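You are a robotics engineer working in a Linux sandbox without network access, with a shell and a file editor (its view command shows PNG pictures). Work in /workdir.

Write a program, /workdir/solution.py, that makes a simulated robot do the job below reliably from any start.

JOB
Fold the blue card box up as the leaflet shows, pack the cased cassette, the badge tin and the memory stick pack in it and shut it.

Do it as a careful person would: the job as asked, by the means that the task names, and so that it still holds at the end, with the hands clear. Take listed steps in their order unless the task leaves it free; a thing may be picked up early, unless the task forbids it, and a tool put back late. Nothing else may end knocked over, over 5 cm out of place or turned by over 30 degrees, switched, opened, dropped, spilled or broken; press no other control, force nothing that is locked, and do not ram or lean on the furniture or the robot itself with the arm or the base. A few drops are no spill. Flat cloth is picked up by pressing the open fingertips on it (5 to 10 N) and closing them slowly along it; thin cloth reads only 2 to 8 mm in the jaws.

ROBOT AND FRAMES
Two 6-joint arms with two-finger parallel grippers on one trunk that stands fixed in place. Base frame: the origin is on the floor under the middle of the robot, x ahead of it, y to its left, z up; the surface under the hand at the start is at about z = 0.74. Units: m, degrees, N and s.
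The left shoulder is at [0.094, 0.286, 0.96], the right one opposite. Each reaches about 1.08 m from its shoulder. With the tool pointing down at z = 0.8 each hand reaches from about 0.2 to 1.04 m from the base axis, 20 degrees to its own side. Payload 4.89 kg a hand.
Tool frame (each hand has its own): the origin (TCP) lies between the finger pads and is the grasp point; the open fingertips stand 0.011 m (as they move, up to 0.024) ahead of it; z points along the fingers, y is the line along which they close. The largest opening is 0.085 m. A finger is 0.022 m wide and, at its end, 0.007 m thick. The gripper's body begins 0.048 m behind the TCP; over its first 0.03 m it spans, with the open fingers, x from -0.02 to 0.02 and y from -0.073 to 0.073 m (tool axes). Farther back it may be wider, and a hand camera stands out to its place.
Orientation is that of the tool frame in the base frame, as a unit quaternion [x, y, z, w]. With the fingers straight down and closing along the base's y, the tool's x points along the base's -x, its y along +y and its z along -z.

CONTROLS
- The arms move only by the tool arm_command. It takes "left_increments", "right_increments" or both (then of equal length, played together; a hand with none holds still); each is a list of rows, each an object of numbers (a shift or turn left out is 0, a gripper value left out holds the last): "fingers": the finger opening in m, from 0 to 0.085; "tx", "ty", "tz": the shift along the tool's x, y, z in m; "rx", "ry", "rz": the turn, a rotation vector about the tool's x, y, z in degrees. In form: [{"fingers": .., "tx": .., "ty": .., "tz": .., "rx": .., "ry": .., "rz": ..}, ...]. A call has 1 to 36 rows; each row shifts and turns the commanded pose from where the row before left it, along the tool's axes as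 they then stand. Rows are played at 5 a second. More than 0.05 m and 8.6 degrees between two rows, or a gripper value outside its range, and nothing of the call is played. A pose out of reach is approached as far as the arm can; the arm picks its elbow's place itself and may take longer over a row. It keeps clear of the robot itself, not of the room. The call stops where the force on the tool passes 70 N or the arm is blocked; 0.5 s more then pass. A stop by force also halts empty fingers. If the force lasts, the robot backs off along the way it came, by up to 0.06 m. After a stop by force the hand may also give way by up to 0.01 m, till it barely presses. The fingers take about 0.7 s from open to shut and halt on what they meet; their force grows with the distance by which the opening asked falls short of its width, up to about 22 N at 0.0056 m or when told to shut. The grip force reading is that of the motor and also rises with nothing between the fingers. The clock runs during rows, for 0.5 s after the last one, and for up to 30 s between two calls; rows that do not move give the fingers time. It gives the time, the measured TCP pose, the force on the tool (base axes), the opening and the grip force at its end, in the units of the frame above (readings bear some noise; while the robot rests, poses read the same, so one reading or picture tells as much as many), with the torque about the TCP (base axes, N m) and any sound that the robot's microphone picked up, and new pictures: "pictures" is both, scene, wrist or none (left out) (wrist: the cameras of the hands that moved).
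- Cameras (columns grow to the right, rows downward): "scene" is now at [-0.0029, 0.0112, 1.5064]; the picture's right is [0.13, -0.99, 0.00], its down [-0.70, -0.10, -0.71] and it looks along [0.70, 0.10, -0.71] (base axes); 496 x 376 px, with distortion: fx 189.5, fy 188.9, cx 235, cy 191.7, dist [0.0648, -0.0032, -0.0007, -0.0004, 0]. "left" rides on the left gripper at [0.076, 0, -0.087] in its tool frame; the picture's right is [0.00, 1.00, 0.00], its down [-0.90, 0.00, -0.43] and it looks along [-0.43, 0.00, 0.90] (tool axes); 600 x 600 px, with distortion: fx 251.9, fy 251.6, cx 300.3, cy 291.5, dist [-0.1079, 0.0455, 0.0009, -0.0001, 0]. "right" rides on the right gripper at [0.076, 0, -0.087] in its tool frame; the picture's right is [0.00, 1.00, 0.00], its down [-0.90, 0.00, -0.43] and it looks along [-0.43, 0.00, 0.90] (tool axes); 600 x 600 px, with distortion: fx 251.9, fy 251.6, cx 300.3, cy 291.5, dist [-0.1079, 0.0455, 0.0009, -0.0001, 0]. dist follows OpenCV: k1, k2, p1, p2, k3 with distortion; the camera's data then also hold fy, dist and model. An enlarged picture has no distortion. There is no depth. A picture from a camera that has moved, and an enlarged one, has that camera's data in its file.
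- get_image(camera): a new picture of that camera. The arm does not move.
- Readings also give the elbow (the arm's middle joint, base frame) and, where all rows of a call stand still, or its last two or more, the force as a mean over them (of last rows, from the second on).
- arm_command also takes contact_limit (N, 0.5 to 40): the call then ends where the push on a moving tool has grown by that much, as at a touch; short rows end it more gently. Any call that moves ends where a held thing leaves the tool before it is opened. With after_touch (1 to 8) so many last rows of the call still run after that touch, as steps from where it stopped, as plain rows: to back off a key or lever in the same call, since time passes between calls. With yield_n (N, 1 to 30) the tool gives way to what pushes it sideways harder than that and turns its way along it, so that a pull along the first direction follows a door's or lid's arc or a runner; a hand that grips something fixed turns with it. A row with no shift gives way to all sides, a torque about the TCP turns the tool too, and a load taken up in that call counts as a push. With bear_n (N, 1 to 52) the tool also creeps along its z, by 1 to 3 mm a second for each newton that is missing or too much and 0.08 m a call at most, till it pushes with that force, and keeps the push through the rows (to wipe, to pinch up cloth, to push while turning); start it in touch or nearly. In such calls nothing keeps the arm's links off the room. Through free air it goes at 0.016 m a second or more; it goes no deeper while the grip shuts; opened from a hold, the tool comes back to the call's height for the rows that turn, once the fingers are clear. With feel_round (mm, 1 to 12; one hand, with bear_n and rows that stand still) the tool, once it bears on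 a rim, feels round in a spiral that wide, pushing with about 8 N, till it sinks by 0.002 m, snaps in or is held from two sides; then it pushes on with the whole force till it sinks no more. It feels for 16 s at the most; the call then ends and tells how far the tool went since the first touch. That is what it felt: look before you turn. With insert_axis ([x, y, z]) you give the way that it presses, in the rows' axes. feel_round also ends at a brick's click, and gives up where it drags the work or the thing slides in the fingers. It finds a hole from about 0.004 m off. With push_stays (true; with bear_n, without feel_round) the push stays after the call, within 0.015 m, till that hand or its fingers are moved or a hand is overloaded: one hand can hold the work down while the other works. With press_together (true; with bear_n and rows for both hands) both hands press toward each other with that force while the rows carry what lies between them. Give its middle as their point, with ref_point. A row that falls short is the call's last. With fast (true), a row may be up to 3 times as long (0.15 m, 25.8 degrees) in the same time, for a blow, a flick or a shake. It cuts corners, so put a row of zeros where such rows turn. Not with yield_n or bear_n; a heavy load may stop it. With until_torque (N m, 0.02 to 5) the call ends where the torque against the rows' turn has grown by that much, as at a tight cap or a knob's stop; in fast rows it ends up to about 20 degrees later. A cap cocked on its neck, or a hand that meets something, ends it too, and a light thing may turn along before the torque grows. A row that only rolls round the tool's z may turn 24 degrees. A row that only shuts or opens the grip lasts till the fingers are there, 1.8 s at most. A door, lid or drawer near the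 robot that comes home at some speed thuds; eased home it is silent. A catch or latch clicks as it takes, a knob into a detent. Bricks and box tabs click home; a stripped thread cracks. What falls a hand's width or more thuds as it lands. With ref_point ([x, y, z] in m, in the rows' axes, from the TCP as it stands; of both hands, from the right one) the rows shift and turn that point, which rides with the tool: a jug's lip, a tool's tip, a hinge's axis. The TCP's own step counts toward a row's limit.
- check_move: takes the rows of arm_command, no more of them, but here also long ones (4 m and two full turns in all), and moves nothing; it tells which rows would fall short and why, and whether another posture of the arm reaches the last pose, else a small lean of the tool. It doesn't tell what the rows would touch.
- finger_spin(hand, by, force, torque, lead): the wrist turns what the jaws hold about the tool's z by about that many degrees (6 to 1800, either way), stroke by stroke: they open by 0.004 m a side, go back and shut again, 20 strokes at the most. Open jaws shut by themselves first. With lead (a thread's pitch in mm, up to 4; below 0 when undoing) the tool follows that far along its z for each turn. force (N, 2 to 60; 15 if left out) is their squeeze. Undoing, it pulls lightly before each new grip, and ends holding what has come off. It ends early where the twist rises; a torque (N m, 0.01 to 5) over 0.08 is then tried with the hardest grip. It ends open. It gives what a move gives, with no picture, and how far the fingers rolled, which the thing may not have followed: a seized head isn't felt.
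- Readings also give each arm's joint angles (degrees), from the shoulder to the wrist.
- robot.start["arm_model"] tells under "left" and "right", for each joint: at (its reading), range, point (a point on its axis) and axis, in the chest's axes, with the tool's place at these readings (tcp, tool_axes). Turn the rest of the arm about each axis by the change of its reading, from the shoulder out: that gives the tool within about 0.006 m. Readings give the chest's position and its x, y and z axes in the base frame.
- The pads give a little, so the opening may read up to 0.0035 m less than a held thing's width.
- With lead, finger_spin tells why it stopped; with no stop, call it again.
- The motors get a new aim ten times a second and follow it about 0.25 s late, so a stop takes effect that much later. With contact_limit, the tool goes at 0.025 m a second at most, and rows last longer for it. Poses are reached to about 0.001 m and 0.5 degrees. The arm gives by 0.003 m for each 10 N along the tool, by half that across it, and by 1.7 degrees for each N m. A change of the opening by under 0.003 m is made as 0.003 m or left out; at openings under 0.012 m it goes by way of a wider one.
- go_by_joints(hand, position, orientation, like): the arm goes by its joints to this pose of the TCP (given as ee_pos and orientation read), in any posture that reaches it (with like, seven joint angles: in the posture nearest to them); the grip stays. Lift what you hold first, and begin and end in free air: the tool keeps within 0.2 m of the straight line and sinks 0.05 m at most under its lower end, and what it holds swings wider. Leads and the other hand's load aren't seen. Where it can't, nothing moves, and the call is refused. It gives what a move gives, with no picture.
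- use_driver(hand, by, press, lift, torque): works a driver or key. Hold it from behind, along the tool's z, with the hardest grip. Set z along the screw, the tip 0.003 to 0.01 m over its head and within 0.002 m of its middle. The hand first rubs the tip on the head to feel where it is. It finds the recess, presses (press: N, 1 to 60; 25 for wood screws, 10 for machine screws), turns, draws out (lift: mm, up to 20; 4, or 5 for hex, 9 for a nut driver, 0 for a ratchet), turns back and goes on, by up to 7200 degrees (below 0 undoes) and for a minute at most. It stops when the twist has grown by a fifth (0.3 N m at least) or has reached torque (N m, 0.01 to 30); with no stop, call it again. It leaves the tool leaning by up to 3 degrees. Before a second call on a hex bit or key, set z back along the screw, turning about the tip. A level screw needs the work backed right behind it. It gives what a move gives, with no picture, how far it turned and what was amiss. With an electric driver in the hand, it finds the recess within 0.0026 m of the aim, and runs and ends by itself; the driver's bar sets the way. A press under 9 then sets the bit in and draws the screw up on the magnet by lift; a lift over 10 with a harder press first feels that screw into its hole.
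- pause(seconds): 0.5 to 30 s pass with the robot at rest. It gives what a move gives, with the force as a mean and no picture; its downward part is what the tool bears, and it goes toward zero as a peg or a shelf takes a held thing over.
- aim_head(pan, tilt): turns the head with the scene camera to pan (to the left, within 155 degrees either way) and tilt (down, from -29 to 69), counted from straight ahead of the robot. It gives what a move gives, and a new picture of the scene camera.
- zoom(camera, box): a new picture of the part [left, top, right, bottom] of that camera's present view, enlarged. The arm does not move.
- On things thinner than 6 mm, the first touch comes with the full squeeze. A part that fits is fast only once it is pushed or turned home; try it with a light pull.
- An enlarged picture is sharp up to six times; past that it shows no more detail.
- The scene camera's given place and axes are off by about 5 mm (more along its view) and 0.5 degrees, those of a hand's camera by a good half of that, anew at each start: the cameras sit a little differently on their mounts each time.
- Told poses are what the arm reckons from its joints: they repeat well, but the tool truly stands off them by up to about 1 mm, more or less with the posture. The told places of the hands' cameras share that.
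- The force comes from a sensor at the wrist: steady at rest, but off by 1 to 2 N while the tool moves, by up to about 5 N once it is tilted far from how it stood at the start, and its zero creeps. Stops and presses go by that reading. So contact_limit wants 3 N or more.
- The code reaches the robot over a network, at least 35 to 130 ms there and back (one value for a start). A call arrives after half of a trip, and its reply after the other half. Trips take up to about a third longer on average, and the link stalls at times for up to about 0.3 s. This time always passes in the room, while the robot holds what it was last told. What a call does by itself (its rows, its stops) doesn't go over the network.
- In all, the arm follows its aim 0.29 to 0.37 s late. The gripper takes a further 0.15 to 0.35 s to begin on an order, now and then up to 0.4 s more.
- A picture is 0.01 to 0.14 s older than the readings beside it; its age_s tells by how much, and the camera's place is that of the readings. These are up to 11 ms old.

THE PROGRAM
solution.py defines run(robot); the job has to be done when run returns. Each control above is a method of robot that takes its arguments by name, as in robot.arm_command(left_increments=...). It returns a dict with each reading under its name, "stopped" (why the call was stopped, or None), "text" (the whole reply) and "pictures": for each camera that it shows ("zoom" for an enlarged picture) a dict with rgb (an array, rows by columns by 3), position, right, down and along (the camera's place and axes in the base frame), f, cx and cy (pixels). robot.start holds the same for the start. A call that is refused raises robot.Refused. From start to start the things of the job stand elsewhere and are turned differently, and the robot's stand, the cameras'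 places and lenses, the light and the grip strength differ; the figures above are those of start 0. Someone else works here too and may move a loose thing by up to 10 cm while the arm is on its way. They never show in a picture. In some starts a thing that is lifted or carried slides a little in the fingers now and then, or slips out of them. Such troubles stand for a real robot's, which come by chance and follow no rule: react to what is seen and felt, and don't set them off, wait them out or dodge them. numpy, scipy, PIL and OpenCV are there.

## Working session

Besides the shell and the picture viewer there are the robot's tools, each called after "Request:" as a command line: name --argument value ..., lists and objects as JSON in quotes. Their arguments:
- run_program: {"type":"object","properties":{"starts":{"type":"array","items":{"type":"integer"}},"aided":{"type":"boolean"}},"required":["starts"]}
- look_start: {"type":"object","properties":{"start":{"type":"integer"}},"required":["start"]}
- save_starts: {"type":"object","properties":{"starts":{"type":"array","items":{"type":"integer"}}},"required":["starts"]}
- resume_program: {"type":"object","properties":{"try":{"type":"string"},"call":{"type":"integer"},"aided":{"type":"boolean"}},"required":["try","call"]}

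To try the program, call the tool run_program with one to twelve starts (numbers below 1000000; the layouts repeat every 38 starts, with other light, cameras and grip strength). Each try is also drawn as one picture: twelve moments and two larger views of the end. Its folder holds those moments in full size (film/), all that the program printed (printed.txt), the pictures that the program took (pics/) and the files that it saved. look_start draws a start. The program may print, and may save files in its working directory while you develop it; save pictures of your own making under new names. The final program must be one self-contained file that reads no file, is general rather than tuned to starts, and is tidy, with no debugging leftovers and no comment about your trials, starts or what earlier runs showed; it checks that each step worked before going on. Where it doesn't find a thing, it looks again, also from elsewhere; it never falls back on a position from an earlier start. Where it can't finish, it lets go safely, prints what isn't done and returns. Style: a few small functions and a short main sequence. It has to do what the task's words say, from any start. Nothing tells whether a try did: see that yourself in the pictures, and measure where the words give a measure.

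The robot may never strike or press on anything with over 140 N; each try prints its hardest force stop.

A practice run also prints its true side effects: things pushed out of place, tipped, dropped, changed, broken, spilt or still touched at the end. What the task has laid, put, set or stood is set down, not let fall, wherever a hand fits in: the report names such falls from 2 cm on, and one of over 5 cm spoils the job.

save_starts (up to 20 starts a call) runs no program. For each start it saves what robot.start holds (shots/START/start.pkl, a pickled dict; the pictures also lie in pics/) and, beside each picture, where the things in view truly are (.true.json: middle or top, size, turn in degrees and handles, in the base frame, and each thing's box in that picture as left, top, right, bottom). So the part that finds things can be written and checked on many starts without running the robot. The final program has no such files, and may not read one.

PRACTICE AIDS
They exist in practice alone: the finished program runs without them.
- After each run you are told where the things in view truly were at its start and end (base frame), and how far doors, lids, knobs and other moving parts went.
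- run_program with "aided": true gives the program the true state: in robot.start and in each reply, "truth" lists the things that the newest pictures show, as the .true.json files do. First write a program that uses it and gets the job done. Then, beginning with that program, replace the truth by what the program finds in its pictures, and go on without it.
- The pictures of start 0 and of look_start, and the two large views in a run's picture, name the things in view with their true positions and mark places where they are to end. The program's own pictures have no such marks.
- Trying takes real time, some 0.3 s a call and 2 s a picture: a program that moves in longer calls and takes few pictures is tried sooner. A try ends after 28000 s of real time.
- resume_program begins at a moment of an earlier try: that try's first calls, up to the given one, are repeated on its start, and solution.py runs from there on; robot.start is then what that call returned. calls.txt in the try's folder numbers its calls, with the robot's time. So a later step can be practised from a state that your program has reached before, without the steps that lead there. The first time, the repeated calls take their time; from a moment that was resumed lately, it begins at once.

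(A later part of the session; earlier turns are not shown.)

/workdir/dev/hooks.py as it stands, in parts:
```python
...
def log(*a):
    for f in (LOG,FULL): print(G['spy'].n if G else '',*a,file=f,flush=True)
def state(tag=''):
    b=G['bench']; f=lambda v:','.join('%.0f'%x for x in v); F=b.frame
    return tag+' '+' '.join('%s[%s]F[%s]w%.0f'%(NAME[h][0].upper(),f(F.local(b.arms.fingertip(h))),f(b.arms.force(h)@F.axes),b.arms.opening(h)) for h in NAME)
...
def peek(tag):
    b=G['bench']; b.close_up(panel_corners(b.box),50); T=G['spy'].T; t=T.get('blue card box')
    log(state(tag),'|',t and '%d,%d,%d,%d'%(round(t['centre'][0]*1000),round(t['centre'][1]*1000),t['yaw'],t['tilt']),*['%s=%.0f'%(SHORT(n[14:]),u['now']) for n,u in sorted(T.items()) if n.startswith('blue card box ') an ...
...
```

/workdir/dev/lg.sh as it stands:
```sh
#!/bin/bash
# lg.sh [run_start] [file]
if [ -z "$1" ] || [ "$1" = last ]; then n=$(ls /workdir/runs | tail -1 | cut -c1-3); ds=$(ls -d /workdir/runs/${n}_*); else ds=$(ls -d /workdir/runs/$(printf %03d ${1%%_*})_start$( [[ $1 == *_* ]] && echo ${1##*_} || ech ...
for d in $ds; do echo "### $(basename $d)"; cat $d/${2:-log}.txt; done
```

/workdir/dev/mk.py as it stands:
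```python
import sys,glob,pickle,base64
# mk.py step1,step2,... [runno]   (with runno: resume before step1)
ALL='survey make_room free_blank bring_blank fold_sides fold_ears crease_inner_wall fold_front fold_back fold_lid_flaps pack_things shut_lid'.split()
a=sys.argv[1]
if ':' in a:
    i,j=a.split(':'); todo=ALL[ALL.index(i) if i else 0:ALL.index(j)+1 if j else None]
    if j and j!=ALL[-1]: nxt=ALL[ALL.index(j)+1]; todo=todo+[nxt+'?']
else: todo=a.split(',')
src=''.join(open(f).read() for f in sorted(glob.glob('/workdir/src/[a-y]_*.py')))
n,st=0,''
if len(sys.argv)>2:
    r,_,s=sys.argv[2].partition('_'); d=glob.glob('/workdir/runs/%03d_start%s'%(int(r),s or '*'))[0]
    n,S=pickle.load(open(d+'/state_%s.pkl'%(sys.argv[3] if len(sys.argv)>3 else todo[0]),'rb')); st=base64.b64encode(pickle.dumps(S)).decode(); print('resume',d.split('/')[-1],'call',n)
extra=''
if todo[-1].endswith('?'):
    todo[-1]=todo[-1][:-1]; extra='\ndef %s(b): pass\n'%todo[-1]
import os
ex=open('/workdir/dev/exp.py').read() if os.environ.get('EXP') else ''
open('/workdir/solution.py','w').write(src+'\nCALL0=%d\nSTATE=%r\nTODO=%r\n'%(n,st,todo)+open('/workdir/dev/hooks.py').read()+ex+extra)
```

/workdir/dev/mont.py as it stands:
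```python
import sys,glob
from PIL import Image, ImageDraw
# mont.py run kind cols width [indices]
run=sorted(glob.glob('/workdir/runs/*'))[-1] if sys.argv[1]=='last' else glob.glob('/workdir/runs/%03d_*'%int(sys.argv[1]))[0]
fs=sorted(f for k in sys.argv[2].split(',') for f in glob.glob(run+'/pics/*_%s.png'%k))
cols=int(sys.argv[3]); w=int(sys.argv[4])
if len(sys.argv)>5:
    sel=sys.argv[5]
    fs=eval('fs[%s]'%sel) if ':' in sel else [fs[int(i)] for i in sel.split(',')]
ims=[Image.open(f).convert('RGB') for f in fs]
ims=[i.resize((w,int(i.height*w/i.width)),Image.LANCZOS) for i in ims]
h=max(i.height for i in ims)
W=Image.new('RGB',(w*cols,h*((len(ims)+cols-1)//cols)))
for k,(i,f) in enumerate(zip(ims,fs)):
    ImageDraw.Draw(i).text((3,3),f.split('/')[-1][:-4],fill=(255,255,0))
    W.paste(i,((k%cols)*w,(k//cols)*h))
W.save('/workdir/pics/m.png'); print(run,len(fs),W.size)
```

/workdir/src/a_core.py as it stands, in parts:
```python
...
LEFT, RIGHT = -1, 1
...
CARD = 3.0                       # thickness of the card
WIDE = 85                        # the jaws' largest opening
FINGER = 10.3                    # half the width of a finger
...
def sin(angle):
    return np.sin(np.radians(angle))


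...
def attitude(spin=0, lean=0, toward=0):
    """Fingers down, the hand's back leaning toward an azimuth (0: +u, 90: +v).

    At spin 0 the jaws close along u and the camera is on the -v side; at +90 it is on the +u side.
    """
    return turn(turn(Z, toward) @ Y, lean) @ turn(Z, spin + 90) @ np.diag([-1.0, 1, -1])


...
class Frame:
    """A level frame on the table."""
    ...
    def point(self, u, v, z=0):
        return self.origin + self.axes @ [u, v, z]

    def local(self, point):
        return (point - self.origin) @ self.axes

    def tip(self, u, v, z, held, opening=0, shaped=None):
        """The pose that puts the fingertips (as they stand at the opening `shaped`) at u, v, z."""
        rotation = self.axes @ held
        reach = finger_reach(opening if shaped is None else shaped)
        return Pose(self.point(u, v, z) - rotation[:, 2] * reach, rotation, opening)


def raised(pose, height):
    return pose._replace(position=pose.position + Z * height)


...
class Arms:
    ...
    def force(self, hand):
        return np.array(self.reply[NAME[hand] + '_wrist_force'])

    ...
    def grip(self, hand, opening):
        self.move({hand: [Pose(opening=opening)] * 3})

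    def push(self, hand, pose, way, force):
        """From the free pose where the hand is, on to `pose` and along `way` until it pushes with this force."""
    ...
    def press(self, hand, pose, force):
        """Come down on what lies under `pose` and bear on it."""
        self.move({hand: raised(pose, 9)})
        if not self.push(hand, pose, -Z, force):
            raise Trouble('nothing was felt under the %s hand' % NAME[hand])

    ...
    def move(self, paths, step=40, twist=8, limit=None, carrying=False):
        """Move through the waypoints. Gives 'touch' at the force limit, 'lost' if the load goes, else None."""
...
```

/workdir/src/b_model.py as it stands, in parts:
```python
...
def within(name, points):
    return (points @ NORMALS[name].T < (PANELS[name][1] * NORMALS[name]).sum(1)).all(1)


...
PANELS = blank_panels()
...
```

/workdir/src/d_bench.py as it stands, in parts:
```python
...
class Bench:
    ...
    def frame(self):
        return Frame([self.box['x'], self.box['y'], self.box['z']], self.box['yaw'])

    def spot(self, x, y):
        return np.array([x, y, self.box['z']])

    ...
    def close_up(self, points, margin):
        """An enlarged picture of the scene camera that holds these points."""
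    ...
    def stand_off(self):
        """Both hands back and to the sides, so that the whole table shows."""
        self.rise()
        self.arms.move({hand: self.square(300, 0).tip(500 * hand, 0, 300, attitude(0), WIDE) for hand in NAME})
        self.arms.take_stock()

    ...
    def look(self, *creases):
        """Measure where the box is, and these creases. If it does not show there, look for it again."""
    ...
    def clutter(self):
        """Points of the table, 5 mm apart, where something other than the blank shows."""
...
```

```bash
cd /workdir; dev/lg.sh last full | cut -c1-170; python3 dev/mont.py last zoom 3 520
```

```text
### 037_start13
90 == free_blank t=0
91 step_aside:590 L[63,-313,169]F[0,-0,-0]w0 R[-88,435,170]F[-0,-0,-0]w0 
92 look 0.71 711.0,-218.1,-191.5 T(710,-218,168,0)
93 stand_off:583 L[546,-623,297]F[-0,-0,-1]w85 R[347,357,298]F[-0,0,-0]w85 
95 free_blank:871 L[546,-623,298]F[-1,-0,-0]w85 R[-53,260,58]F[-1,-0,0]w70 
96 free_blank:872 L[546,-623,298]F[-1,-0,-0]w85 R[-53,260,13]F[-1,-0,2]w70 
97 grip:126 L[546,-623,298]F[-0,-0,-0]w85 R[-53,259,10]F[2,-1,12]w11 
98 free_blank:874 L[546,-623,298]F[-1,-0,0]w85 R[-58,284,44]F[-0,-1,-1]w11 
99 drag:846 L[1,-1,10]F[1,0,2]w40 R[-58,284,44]F[-1,-1,-1]w11 
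100 drag:847 L[1,-1,5]F[3,0,19]w41 R[-58,283,45]F[-1,-3,-2]w11 
101 drag:848 L[34,-166,1]F[-1,2,5]w43 R[-57,284,45]F[-0,-1,-0]w10 
102 free_blank:876 L[10,-48,3]F[-0,-0,4]w36 R[-78,387,18]F[-1,-1,0]w10 touch
103 grip:126 L[10,-49,3]F[-0,-0,2]w40 R[-79,388,32]F[-1,-0,0]w85 
104 lift:149 L[10,-48,119]F[-0,-0,0]w40 R[-79,388,32]F[-1,-0,0]w85 
105 lift:149 L[10,-48,119]F[-1,-1,0]w40 R[-79,389,120]F[-0,-0,-0]w85 
106 step_aside:590 L[63,-311,169]F[-1,0,-0]w0 R[-88,434,170]F[-1,-0,-0]w0 
108 step_aside:590 L[52,-311,170]F[0,-1,0]w0 R[-73,435,170]F[-0,-0,0]w0 
109 LOOK FAILED 0.44 719.0,-185.4,-189.5 T(708,-231,169,0)
110 stand_off:583 L[528,-604,299]F[-1,0,0]w85 R[362,380,299]F[-1,-0,0]w85 
113 look 0.63 709.0,-231.3,-190.8 T(708,-231,169,0)
114 step_aside:590 L[60,-310,168]F[0,-0,0]w0 R[-82,435,170]F[-1,-1,0]w0 
115 look 0.63 709.0,-231.3,-190.8 T(708,-231,169,0)
116 stand_off:583 L[540,-640,300]F[-0,-0,-1]w85 R[351,339,302]F[-1,-0,-0]w85 
118 free_blank:871 L[540,-641,300]F[-0,-0,0]w85 R[-52,263,57]F[-1,-0,0]w70 
119 free_blank:872 L[540,-641,300]F[-0,-1,0]w85 R[-52,263,14]F[-1,-1,6]w71 
120 grip:126 L[540,-641,300]F[-0,0,0]w85 R[-54,262,12]F[-2,-1,18]w12 
121 free_blank:874 L[540,-640,300]F[-1,-0,0]w85 R[-57,287,44]F[1,-1,-0]w11 
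122 drag:846 L[-3,-4,13]F[-0,-0,1]w40 R[-57,286,43]F[-1,-1,-1]w11 
123 drag:847 L[-3,-3,5]F[1,1,13]w41 R[-56,286,43]F[-0,-4,-2]w11 
124 drag:848 L[26,-155,3]F[-2,7,10]w41 R[-56,287,43]F[-1,-0,-0]w11 
125 free_blank:876 L[5,-45,3]F[-1,-0,2]w40 R[-76,387,26]F[-1,-1,-0]w11 touch
126 grip:126 L[5,-45,3]F[-1,0,2]w40 R[-77,389,40]F[-1,-0,0]w85 
127 lift:149 L[6,-45,119]F[-0,-0,0]w40 R[-77,389,40]F[-1,-0,0]w85 
128 lift:149 L[6,-45,119]F[-1,-0,0]w40 R[-76,391,122]F[-1,-0,0]w85 
129 step_aside:590 L[60,-311,169]F[-1,-0,0]w0 R[-83,435,171]F[-0,0,-0]w0 
131 step_aside:590 L[26,-308,169]F[-0,-1,1]w0 R[-36,438,170]F[-0,-1,0]w0 
132 look 0.52 692.6,-243.3,-186.1 T(690,-245,173,0)
133 step_aside:590 L[33,-309,169]F[-0,-1,0]w0 R[-47,437,170]F[-1,-0,0]w0 
134 look 0.58 692.2,-245.6,-186.5 T(690,-245,173,0)
135 stand_off:583 L[476,-694,300]F[-1,-1,0]w85 R[361,296,300]F[-0,-0,0]w85 
137 free_blank:871 L[476,-695,301]F[-1,0,0]w85 R[-54,267,57]F[-0,-0,1]w70 
138 free_blank:872 L[476,-695,301]F[-0,-0,-0]w85 R[-55,268,14]F[-0,-1,5]w71 
139 grip:126 L[477,-695,301]F[-0,0,0]w85 R[-57,267,12]F[-2,-0,20]w15 
140 free_blank:874 L[476,-695,301]F[-0,0,0]w85 R[-58,291,44]F[-1,-1,-0]w12 
141 drag:846 L[2,-1,13]F[-0,-1,1]w41 R[-58,291,44]F[-1,-1,-1]w12 
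142 drag:847 L[0,-0,5]F[0,-1,14]w41 R[-57,291,44]F[-1,-1,-1]w11 
143   STOP stopped in row 17 (left hand): the force on the tool passed its limit at 70 N (the reading
143 FAILED ^^^^^^^^^^^^^^^^^^^^^^^^^^^^^^^^^^^^^^^^^^^^^^^^^^^^^^^^^^^^^^^^^^^
  File "solution.py", line 848, in drag
    arms.move({hand: [pose(hand, share, -1) for share in np.linspace(0.1, 1, 10)] for hand in spots}, step=8)
    ~~~~~~~~~^^^^^^^^^^^^^^^^^^^^^^^^^^^^^^^^^^^^^^^^^^^^^^^^^^^^^^^^^^^^^^^^^^^^^^^^^^^^^^^^^^^^^^^^^^^^^^^^
  File "solution.py", line 1071, in w
    r=fn(*a,**k); after(r,*a,**k); return r
  File "solution.py", line 206, in move
    raise Trouble('an arm was stopped: ' + stop)
<run_path>.Trouble: an arm was stopped: stopped in row 17 (left hand): the force on the tool passed its limit at 70 N (the readings are from after the stop); the commande

/workdir/runs/037_start13 12 (1560, 1572)
```

View /workdir/pics/m.png

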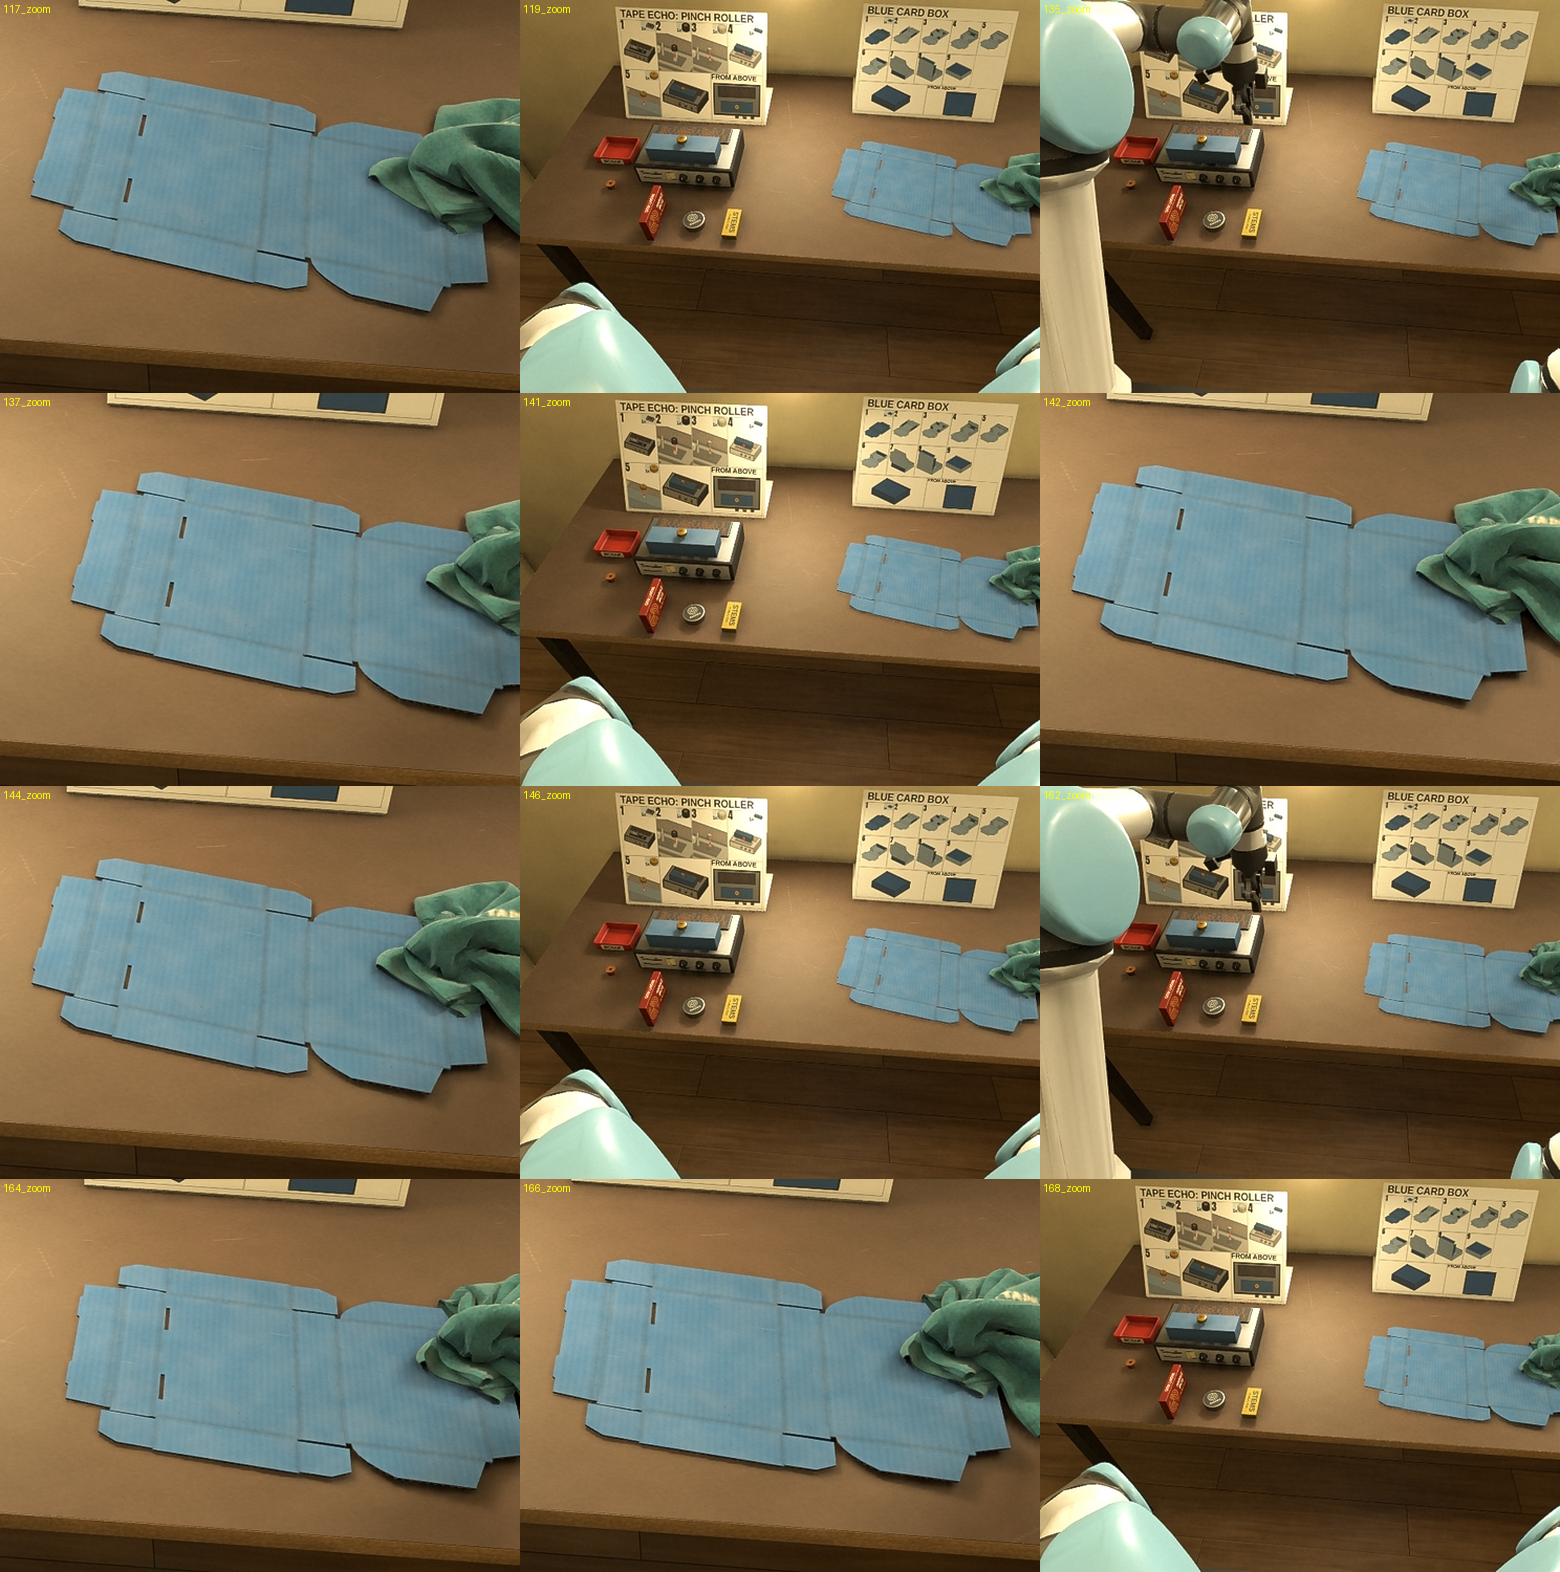

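```bash
cd /workdir; tail -3 runs/037_start13/calls.txt | cut -c1-600; ls runs/037_start13/film; python3 - <<'E'
from PIL import Image
im=Image.open('runs/037_start13/film.png'); im.crop((0,600,1280,1000)).resize((1920,600),Image.LANCZOS).save('pics/m.png')
E
```

```text
141 306.9 s arm_command
142 310.0 s arm_command
143 313.9 s arm_command
00_0s.png
01_25s.png
02_43s.png
03_66s.png
04_85s.png
05_106s.png
06_138s.png
07_162s.png
08_196s.png
09_236s.png
10_265s.png
11_314s.png
```

View /workdir/pics/m.png

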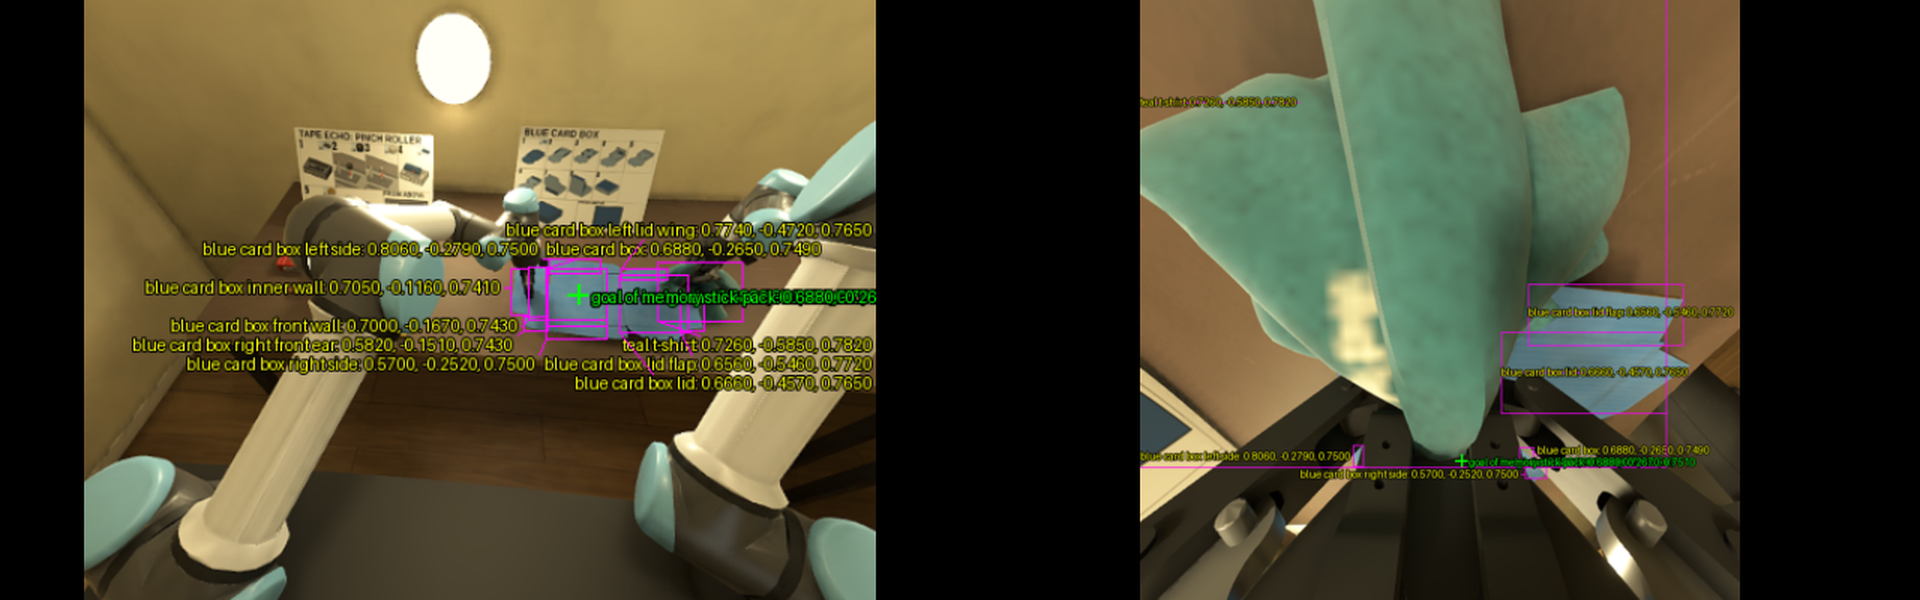

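```bash
cd /workdir; cat > dev/exp.py <<'E'
def shirt(b):
    b.close_up([b.spot(550,-750),b.spot(900,-250)],10); t=G['spy'].T.get('teal t-shirt'); log('shirt',t and (t['centre'],{k:v for k,v in t.items() if k not in('name','centre','box')}))
def free_blank(bench):
    arms=bench.arms
    bench.look(); bench.stand_off(); shirt(bench)
    points = np.array([bench.spot(x, y) for x, y in bench.clutter()])
    covered = points[np.any([within(name, bench.frame.local(points)) for name in PANELS], 0)]
    log(len(covered),covered.mean(0),covered.min(0),covered.max(0))
    corner = Frame(covered.mean(0), -90)
    held=attitude(90,10,0)
    pinch = corner.tip(0, 0, CARD + 2, held, 70, 0)
    hold=Frame(bench.frame.point(0,110),-90).tip(0,0,CARD+FINGER*sin(20),attitude(-90,20,180),WIDE)
    arms.move({RIGHT: [raised(pinch, 120), raised(pinch, 45)],LEFT:raised(hold,100)})
    arms.press(LEFT,hold,35)
    arms.move({RIGHT: pinch}, step=5, limit=12)
    arms.grip(RIGHT, 0)
    for u in range(10,141,10):
        r=arms.move({RIGHT: corner.tip(u, 0, min(8+u/2,35), held)}, step=3)
        log(state('pull%d'%u))
        if np.linalg.norm(arms.force(RIGHT))>35: break
        if u%40==0: shirt(bench)
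    peek('pulled'); shirt(bench)
E
EXP=1 python3 dev/mk.py free_blank 36 bring_blank
```

```text
resume 036_start13 call 90
```

Request:
resume_program --try "036_start13" --call 90 --aided true

```text
start 13: the program ran to its end; ended at 232 s after 32 calls; force stops 0; side effects: set box back is still touched; merch tee is still touched; picture: runs/038_start13/film.png
truly, at the start (base frame, m): blue card box middle [0.71, -0.218, 0.742], turned 168.0 degrees; cased cassette middle [0.746, 0.009, 0.775], turned 5.0 degrees; blue card box inside top [0.71, -0.22, 0.743], turned 168.0 degrees; badge tin middle [0.646, 0.147, 0.749], turned -53.0 degrees; memory stick pack middle [0.881, 0.025, 0.748], turned -119.0 degrees; cover nut middle [0.704, 0.34, 0.855], turned -90.0 degrees; head cover middle [0.704, 0.34, 0.827], turned -90.0 degrees; tape echo mix knob middle [0.65, 0.256, 0.778], turned to 135.0 degrees (shut 0.0, open 270.0); blue card box right lid wing middle [0.564, -0.388, 0.743], turned to -0.0 degrees (shut 90.0, open 0.0); blue card box right back ear middle [0.574, -0.29, 0.742], turned to -0.0 degrees (shut 90.0, open 0.0); tape echo repeat knob middle [0.65, 0.298, 0.778], turned to 135.0 degrees (shut 0.0, open 270.0); blue card box lid middle [0.671, -0.407, 0.743], turned to 0.3 degrees (shut 90.0, open 0.0); tape echo time knob middle [0.65, 0.34, 0.778], turned to 135.0 degrees (shut 0.0, open 270.0); blue card box back wall middle [0.69, -0.315, 0.742], turned to 0.4 degrees (shut 90.0, open 0.0); blue card box right side middle [0.593, -0.194, 0.742], turned to -0.0 degrees (shut 90.0, open 0.0); tape echo middle [0.739, 0.34, 0.8], turned -90.0 degrees
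truly, at the end (base frame, m): blue card box middle [0.712, -0.221, 0.741], turned 168.0 degrees; cased cassette middle [0.539, 0.38, 0.775], turned 0.0 degrees; blue card box inside top [0.711, -0.223, 0.743], turned 168.0 degrees; badge tin middle [0.54, 0.29, 0.749], turned -53.0 degrees; memory stick pack middle [0.541, 0.199, 0.748], turned 180.0 degrees; blue card box back wall middle [0.691, -0.318, 0.741], turned to -0.1 degrees (shut 90.0, open 0.0); teal t-shirt middle [0.724, -0.607, 0.768], its own corners (two of the hem, then the upper outer ends) [[0.657, -0.61, 0.758], [0.694, -0.549, 0.742], [0.734, -0.592, 0.741], [0.722, -0.451, 0.762]], the middle of its top edge [0.759, -0.524, 0.745], 20% lying open; blue card box lid middle [0.671, -0.41, 0.748], turned to 5.8 degrees (shut 90.0, open 0.0); blue card box right back ear middle [0.575, -0.293, 0.742], turned to 0.1 degrees (shut 90.0, open 0.0); blue card box left back ear middle [0.807, -0.343, 0.742], turned to 0.1 degrees (shut 90.0, open 0.0); blue card box right lid wing middle [0.564, -0.39, 0.749], turned to -0.0 degrees (shut 90.0, open 0.0); blue card box left lid wing middle [0.777, -0.436, 0.749], turned to -0.0 degrees (shut 90.0, open 0.0); blue card box lid flap middle [0.652, -0.497, 0.758], turned to 0.7 degrees (shut 90.0, open 0.0); blue card box right side middle [0.595, -0.196, 0.742], turned to 0.1 degrees (shut 90.0, open 0.0); blue card box left side middle [0.828, -0.246, 0.742], turned to 0.1 degrees (shut 90.0, open 0.0); blue card box front wall middle [0.733, -0.124, 0.742], turned to 0.2 degrees (shut 90.0, open 0.0)
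truly, parts that move: tape echo mix knob turns from 0 (shut) to 270 (open) degrees: 135 at the start, 135 to 135 on the way, 135 at the end; blue card box right lid wing turns from 90 (shut) to 0 (open) degrees: -0 at the start, -0 to -0 on the way, -0 at the end; blue card box right back ear turns from 90 (shut) to 0 (open) degrees: -0 at the start, -0 to 0.1 on the way, 0.1 at the end; tape echo repeat knob turns from 0 (shut) to 270 (open) degrees: 135 at the start, 135 to 135 on the way, 135 at the end; blue card box lid turns from 90 (shut) to 0 (open) degrees: 0.3 at the start, 0.3 to 6.1 on the way, 5.8 at the end; tape echo time knob turns from 0 (shut) to 270 (open) degrees: 135 at the start, 135 to 135 on the way, 135 at the end; blue card box back wall turns from 90 (shut) to 0 (open) degrees: 0.4 at the start, -0.1 to 0.6 on the way, -0.1 at the end; blue card box right side turns from 90 (shut) to 0 (open) degrees: -0 at the start, -0 to 0.1 on the way, 0.1 at the end
```

```bash
cd /workdir; dev/lg.sh last | cut -c1-330; python3 dev/mont.py last zoom 3 520 "1,3,4,5,6,7"
```

```text
### 038_start13
90 == free_blank t=0
92 look 0.71 710.9,-218.1,-191.5 T(710,-218,168,0)
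94 shirt None
95 265 [ 711.7 -482.8  739.7] [ 661.  -530.   739.7] [ 776.  -430.   739.7]
104 pull10 L[-0,109,7]F[3,-1,33]w86 R[-54,266,13]F[-1,-8,2]w10
105 pull20 L[-0,110,7]F[2,0,32]w86 R[-55,276,18]F[1,-6,1]w10
106 pull30 L[-0,110,7]F[3,0,33]w86 R[-58,287,22]F[1,-3,-0]w10
107 pull40 L[-0,110,7]F[3,0,33]w86 R[-59,297,27]F[1,-4,-1]w10
108 shirt ([0.724, -0.573, 0.77], {'corners': [[0.598, -0.577, 0.753], [0.737, -0.702, 0.747], [0.829, -0.507, 0.752], [0.702, -0.438, 0.744]], 'top_z': 0.835, 'own_corners': [[0.669, -0.585, 0.746], [0.698, -0.539, 0.742], [0.734, -0.592, 0.741], [0.721, -0.446, 0.759]], 'lies_open': 0.19, 'neck': [0.759, -0.52, 0.742]})
109 pull50 L[-0,110,7]F[2,0,32]w86 R[-61,305,32]F[1,-7,-1]w10
110 pull60 L[-0,110,6]F[2,1,32]w86 R[-63,313,32]F[1,-13,-2]w10
111 pull70 L[-0,111,7]F[1,4,32]w86 R[-65,322,32]F[2,-15,-3]w10
112 pull80 L[-0,111,6]F[1,5,32]w86 R[-67,336,33]F[2,-4,-0]w9
113 shirt ([0.725, -0.587, 0.771], {'corners': [[0.603, -0.607, 0.75], [0.739, -0.705, 0.741], [0.833, -0.514, 0.745], [0.698, -0.446, 0.742]], 'top_z': 0.841, 'own_corners': [[0.67, -0.592, 0.747], [0.697, -0.543, 0.742], [0.735, -0.592, 0.741], [0.722, -0.452, 0.759]], 'lies_open': 0.2, 'neck': [0.759, -0.519, 0.743]})
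114 pull90 L[-0,111,6]F[1,4,31]w86 R[-69,346,33]F[2,-5,-0]w9
115 pull100 L[-0,111,6]F[1,5,31]w86 R[-71,355,33]F[2,-6,-1]w9
116 pull110 L[-0,111,6]F[1,4,32]w86 R[-73,365,32]F[3,-7,-1]w9
117 pull120 L[-0,111,6]F[1,5,32]w86 R[-75,373,32]F[4,-9,-1]w9
118 shirt ([0.725, -0.6, 0.769], {'corners': [[0.601, -0.63, 0.747], [0.741, -0.706, 0.741], [0.832, -0.52, 0.752], [0.698, -0.446, 0.742]], 'top_z': 0.839, 'own_corners': [[0.662, -0.604, 0.755], [0.696, -0.546, 0.742], [0.735, -0.592, 0.741], [0.722, -0.451, 0.761]], 'lies_open': 0.2, 'neck': [0.759, -0.522, 0.744]})
119 pull130 L[-1,111,7]F[-0,6,31]w86 R[-77,383,32]F[5,-12,-1]w9
120 pull140 L[-1,111,6]F[0,6,31]w86 R[-79,393,32]F[4,-11,-1]w9
121 pulled L[-1,111,6]F[0,6,31]w86 R[-79,393,32]F[4,-11,-1]w9 | 712,-221,168,0 bw=-0 fw=0 lbe=0 llw=-0 ls=0 lid=6 lf=1 rbe=0 rlw=-0 rs=0
122 shirt ([0.724, -0.607, 0.768], {'corners': [[0.601, -0.643, 0.744], [0.742, -0.708, 0.741], [0.822, -0.523, 0.768], [0.698, -0.447, 0.743]], 'top_z': 0.839, 'own_corners': [[0.657, -0.61, 0.758], [0.694, -0.549, 0.742], [0.734, -0.592, 0.741], [0.722, -0.451, 0.762]], 'lies_open': 0.2, 'neck': [0.759, -0.524, 0.745]})
122 done t=232
/workdir/runs/038_start13 6 (1560, 786)
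```

View /workdir/pics/m.png

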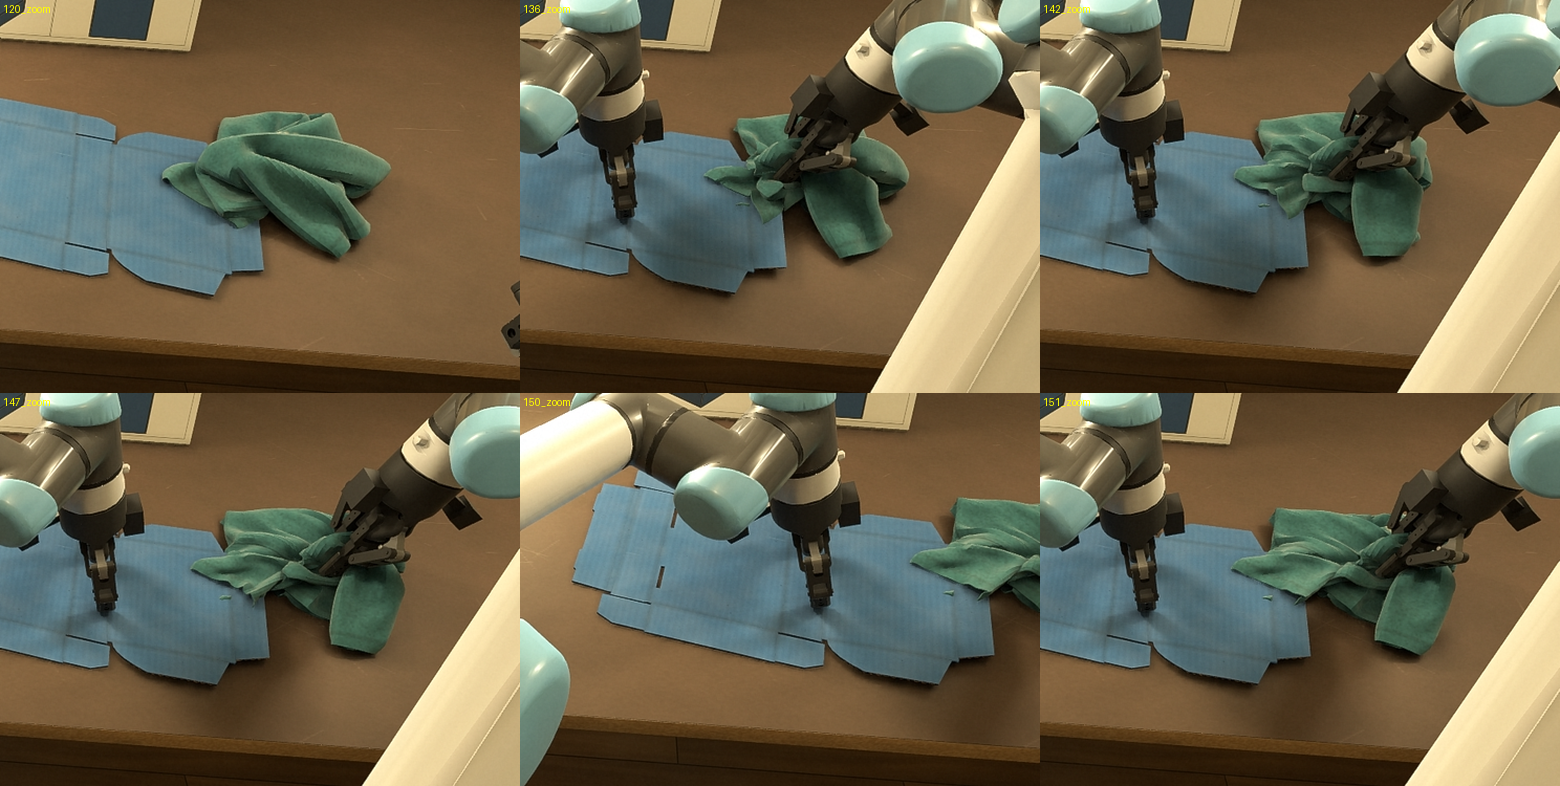

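```bash
cd /workdir; cat > dev/exp.py <<'E'
def shirt(b):
    b.close_up([b.spot(550,-750),b.spot(900,-150)],10); t=G['spy'].T.get('teal t-shirt'); x=G['spy'].T.get('blue card box')
    log('shirt',t and (np.array(t['centre'])*1000,np.array(t['own_corners']+[t['neck']])[:,:2].ravel()*1000),x and (x['centre'],x['yaw']))
def free_blank(bench):
    arms=bench.arms
    bench.look(); bench.stand_off(); shirt(bench)
    held=attitude(90,10,0)
    pin = Frame(bench.frame.point(-75,328),-90).tip(0, 0, 4, held, 50)
    def pull(d,z=CARD+FINGER*sin(12)): return Frame(bench.frame.point(-30,90),-90).tip(-d,0,z,attitude(-90,12,180),60)
    arms.move({RIGHT: [raised(pin, 130)],LEFT:pull(0,100)})
    arms.move({RIGHT: raised(pin,12)},step=8,limit=15)
    arms.push(RIGHT,arms.aim[RIGHT],-Z,30)
    arms.press(LEFT,pull(0),40)
    log(state('pressed')); shirt(bench)
    z=arms.aim[LEFT]
    for u in range(20,221,20):
        r=arms.move({LEFT: z._replace(position=z.position+Y*u)}, step=5)
        log(state('pull%d'%u))
        if u%60==0: shirt(bench)
    bench.stand_off(); shirt(bench)
E
EXP=1 python3 dev/mk.py free_blank 36 bring_blank
```

```text
resume 036_start13 call 90
```

Request:
resume_program --try "036_start13" --call 90 --aided true

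```text
start 13: the program ran to its end; ended at 224 s after 19 calls; force stops 0; side effects: merch tee is still touched; picture: runs/039_start13/film.png
truly, at the start (base frame, m): blue card box middle [0.71, -0.218, 0.742], turned 168.0 degrees; cased cassette middle [0.746, 0.009, 0.775], turned 5.0 degrees; blue card box inside top [0.71, -0.22, 0.743], turned 168.0 degrees; badge tin middle [0.646, 0.147, 0.749], turned -53.0 degrees; memory stick pack middle [0.881, 0.025, 0.748], turned -119.0 degrees; cover nut middle [0.704, 0.34, 0.855], turned -90.0 degrees; head cover middle [0.704, 0.34, 0.827], turned -90.0 degrees; tape echo mix knob middle [0.65, 0.256, 0.778], turned to 135.0 degrees (shut 0.0, open 270.0); blue card box right lid wing middle [0.564, -0.388, 0.743], turned to -0.0 degrees (shut 90.0, open 0.0); blue card box right back ear middle [0.574, -0.29, 0.742], turned to -0.0 degrees (shut 90.0, open 0.0); tape echo repeat knob middle [0.65, 0.298, 0.778], turned to 135.0 degrees (shut 0.0, open 270.0); blue card box lid middle [0.671, -0.407, 0.743], turned to 0.3 degrees (shut 90.0, open 0.0); tape echo time knob middle [0.65, 0.34, 0.778], turned to 135.0 degrees (shut 0.0, open 270.0); blue card box back wall middle [0.69, -0.315, 0.742], turned to 0.4 degrees (shut 90.0, open 0.0); blue card box right side middle [0.593, -0.194, 0.742], turned to -0.0 degrees (shut 90.0, open 0.0); tape echo middle [0.739, 0.34, 0.8], turned -90.0 degrees
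truly, at the end (base frame, m): blue card box middle [0.71, -0.218, 0.742], turned 168.0 degrees; cased cassette middle [0.539, 0.38, 0.775], turned 0.0 degrees; blue card box inside top [0.709, -0.219, 0.743], turned 168.0 degrees; badge tin middle [0.54, 0.29, 0.749], turned -53.0 degrees; memory stick pack middle [0.541, 0.199, 0.748], turned 180.0 degrees; teal t-shirt middle [0.72, -0.559, 0.757], its own corners (two of the hem, then the upper outer ends) [[0.667, -0.583, 0.745], [0.701, -0.536, 0.741], [0.732, -0.592, 0.741], [0.722, -0.411, 0.748]], the middle of its top edge [0.763, -0.514, 0.741], 20% lying open; blue card box back wall middle [0.689, -0.315, 0.742], turned to 0.6 degrees (shut 90.0, open 0.0); blue card box lid flap middle [0.652, -0.495, 0.744], turned to -0.4 degrees (shut 90.0, open 0.0); blue card box left back ear middle [0.806, -0.339, 0.742], turned to 0.0 degrees (shut 90.0, open 0.0); blue card box lid middle [0.67, -0.407, 0.743], turned to 0.3 degrees (shut 90.0, open 0.0); blue card box left side middle [0.826, -0.242, 0.742], turned to 0.0 degrees (shut 90.0, open 0.0); blue card box left lid wing middle [0.776, -0.432, 0.743], turned to -0.0 degrees (shut 90.0, open 0.0); blue card box right back ear middle [0.573, -0.29, 0.742], turned to 0.0 degrees (shut 90.0, open 0.0); blue card box right side middle [0.593, -0.193, 0.742], turned to 0.0 degrees (shut 90.0, open 0.0); blue card box front wall middle [0.73, -0.121, 0.742], turned to 0.2 degrees (shut 90.0, open 0.0); blue card box right lid wing middle [0.563, -0.387, 0.743], turned to -0.0 degrees (shut 90.0, open 0.0)
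truly, parts that move: tape echo mix knob turns from 0 (shut) to 270 (open) degrees: 135 at the start, 135 to 135 on the way, 135 at the end; blue card box right lid wing turns from 90 (shut) to 0 (open) degrees: -0 at the start, -0 to -0 on the way, -0 at the end; blue card box right back ear turns from 90 (shut) to 0 (open) degrees: -0 at the start, -0 to -0 on the way, 0 at the end; tape echo repeat knob turns from 0 (shut) to 270 (open) degrees: 135 at the start, 135 to 135 on the way, 135 at the end; blue card box lid turns from 90 (shut) to 0 (open) degrees: 0.3 at the start, 0.3 to 0.3 on the way, 0.3 at the end; tape echo time knob turns from 0 (shut) to 270 (open) degrees: 135 at the start, 135 to 135 on the way, 135 at the end; blue card box back wall turns from 90 (shut) to 0 (open) degrees: 0.4 at the start, 0.4 to 0.6 on the way, 0.6 at the end; blue card box right side turns from 90 (shut) to 0 (open) degrees: -0 at the start, -0 to -0 on the way, 0 at the end
FAILED in free_blank Trouble('nothing was felt under the left hand')
```

```bash
cd /workdir; dev/lg.sh last | cut -c1-330; python3 dev/mont.py last zoom 3 480 "1:"
```

```text
### 039_start13
90 == free_blank t=0
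92 look 0.71 710.9,-218.1,-191.5 T(710,-218,168,0)
94 shirt None ([0.71, -0.218, 0.742], 168.0)
95   NOTE left hand out of reach, approached as far as the arm can: row 24 (row 24: joint 3 at its end (1 is at the shoulder); short by 0.031 m and 3.0 degrees)
103   NOTE left hand out of reach, approached as far as the arm can: row 1 (row 1: joint 3 at its end (1 is at the shoulder); short by 0.021 m and 1.0 degrees)
104   NOTE left hand out of reach, approached as far as the arm can: row 7 (row 7: joint 3 at its end (1 is at the shoulder); short by 0.004 m and 0.0 degrees)
105   NOTE left hand out of reach, approached as far as the arm can: row 8 (row 8: joint 3 at its end (1 is at the shoulder); short by 0.004 m and 0.0 degrees)
106   NOTE left hand out of reach, approached as far as the arm can: row 6 (row 6: joint 3 at its end (1 is at the shoulder); short by 0.004 m and 0.0 degrees)
107   NOTE left hand out of reach, approached as far as the arm can: row 5 (row 5: joint 3 at its end (1 is at the shoulder); short by 0.004 m and 0.0 degrees)
108   NOTE left hand out of reach, approached as far as the arm can: row 4 (row 4: joint 3 at its end (1 is at the shoulder); short by 0.004 m and 0.0 degrees)
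109   NOTE left hand out of reach, approached as far as the arm can: row 3 (row 3: joint 3 at its end (1 is at the shoulder); short by 0.004 m and 0.0 degrees)
109 FAILED Traceback (most recent call last):
  File "solution.py", line 1093, in run
    try: st(b)
         ~~^^^
  File "solution.py", line 1110, in free_blank
    arms.press(LEFT,pull(0),40)
    ~~~~~~~~~~^^^^^^^^^^^^^^^^^
  File "solution.py", line 143, in press
    raise Trouble('nothing was felt under the %s hand' % NAME[hand])
<run_path>.Trouble: nothing was felt under the left hand

/workdir/runs/039_start13 1 (1440, 362)
```

View /workdir/pics/m.png

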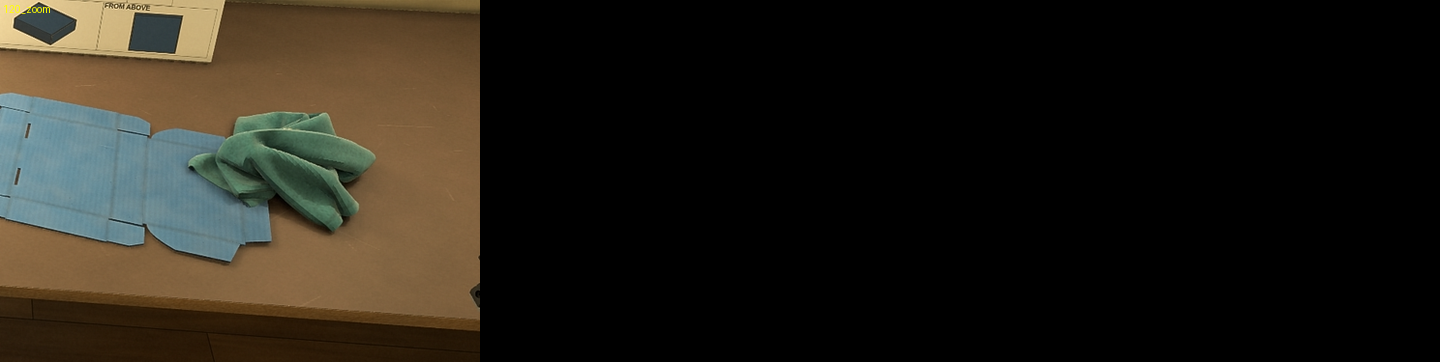

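```bash
cd /workdir; sed -i 's/frame.point(-30,90)/frame.point(-10,45)/; s/attitude(-90,12,180),60/attitude(-90,12,225),60/; s/range(20,221,20)/range(20,201,20)/' dev/exp.py; sed -i 's/attitude(-90,12,225)/attitude(-90,12,180)/' dev/exp.py; EXP=1 python3 dev/mk.py free_blank 36 bring_blank
```

```text
resume 036_start13 call 90
```

Request:
resume_program --try "036_start13" --call 90 --aided true

```text
start 13: the program ran to its end; ended at 251 s after 39 calls; force stops 0; side effects: none; picture: runs/040_start13/film.png
truly, at the start (base frame, m): blue card box middle [0.71, -0.218, 0.742], turned 168.0 degrees; cased cassette middle [0.746, 0.009, 0.775], turned 5.0 degrees; blue card box inside top [0.71, -0.22, 0.743], turned 168.0 degrees; badge tin middle [0.646, 0.147, 0.749], turned -53.0 degrees; memory stick pack middle [0.881, 0.025, 0.748], turned -119.0 degrees; cover nut middle [0.704, 0.34, 0.855], turned -90.0 degrees; head cover middle [0.704, 0.34, 0.827], turned -90.0 degrees; tape echo mix knob middle [0.65, 0.256, 0.778], turned to 135.0 degrees (shut 0.0, open 270.0); blue card box right lid wing middle [0.564, -0.388, 0.743], turned to -0.0 degrees (shut 90.0, open 0.0); blue card box right back ear middle [0.574, -0.29, 0.742], turned to -0.0 degrees (shut 90.0, open 0.0); tape echo repeat knob middle [0.65, 0.298, 0.778], turned to 135.0 degrees (shut 0.0, open 270.0); blue card box lid middle [0.671, -0.407, 0.743], turned to 0.3 degrees (shut 90.0, open 0.0); tape echo time knob middle [0.65, 0.34, 0.778], turned to 135.0 degrees (shut 0.0, open 270.0); blue card box back wall middle [0.69, -0.315, 0.742], turned to 0.4 degrees (shut 90.0, open 0.0); blue card box right side middle [0.593, -0.194, 0.742], turned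 to -0.0 degrees (shut 90.0, open 0.0); tape echo middle [0.739, 0.34, 0.8], turned -90.0 degrees
truly, at the end (base frame, m): blue card box middle [0.713, -0.209, 0.742], turned 169.0 degrees; cased cassette middle [0.539, 0.38, 0.775], turned 0.0 degrees; blue card box inside top [0.712, -0.211, 0.743], turned 169.0 degrees; badge tin middle [0.54, 0.29, 0.749], turned -53.0 degrees; memory stick pack middle [0.541, 0.199, 0.748], turned 180.0 degrees; blue card box right lid wing middle [0.567, -0.38, 0.744], turned to -0.0 degrees (shut 90.0, open 0.0)
truly, parts that move: tape echo mix knob turns from 0 (shut) to 270 (open) degrees: 135 at the start, 135 to 135 on the way, 135 at the end; blue card box right lid wing turns from 90 (shut) to 0 (open) degrees: -0 at the start, -0 to -0 on the way, -0 at the end; blue card box right back ear turns from 90 (shut) to 0 (open) degrees: -0 at the start, -0 to 0.6 on the way, 0.6 at the end; tape echo repeat knob turns from 0 (shut) to 270 (open) degrees: 135 at the start, 135 to 135 on the way, 135 at the end; blue card box lid turns from 90 (shut) to 0 (open) degrees: 0.3 at the start, -0 to 0.6 on the way, 0.6 at the end; tape echo time knob turns from 0 (shut) to 270 (open) degrees: 135 at the start, 135 to 135 on the way, 135 at the end; blue card box back wall turns from 90 (shut) to 0 (open) degrees: 0.4 at the start, 0.4 to 0.9 on the way, 0.6 at the end; blue card box right side turns from 90 (shut) to 0 (open) degrees: -0 at the start, -0 to 0.3 on the way, 0.3 at the end
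```

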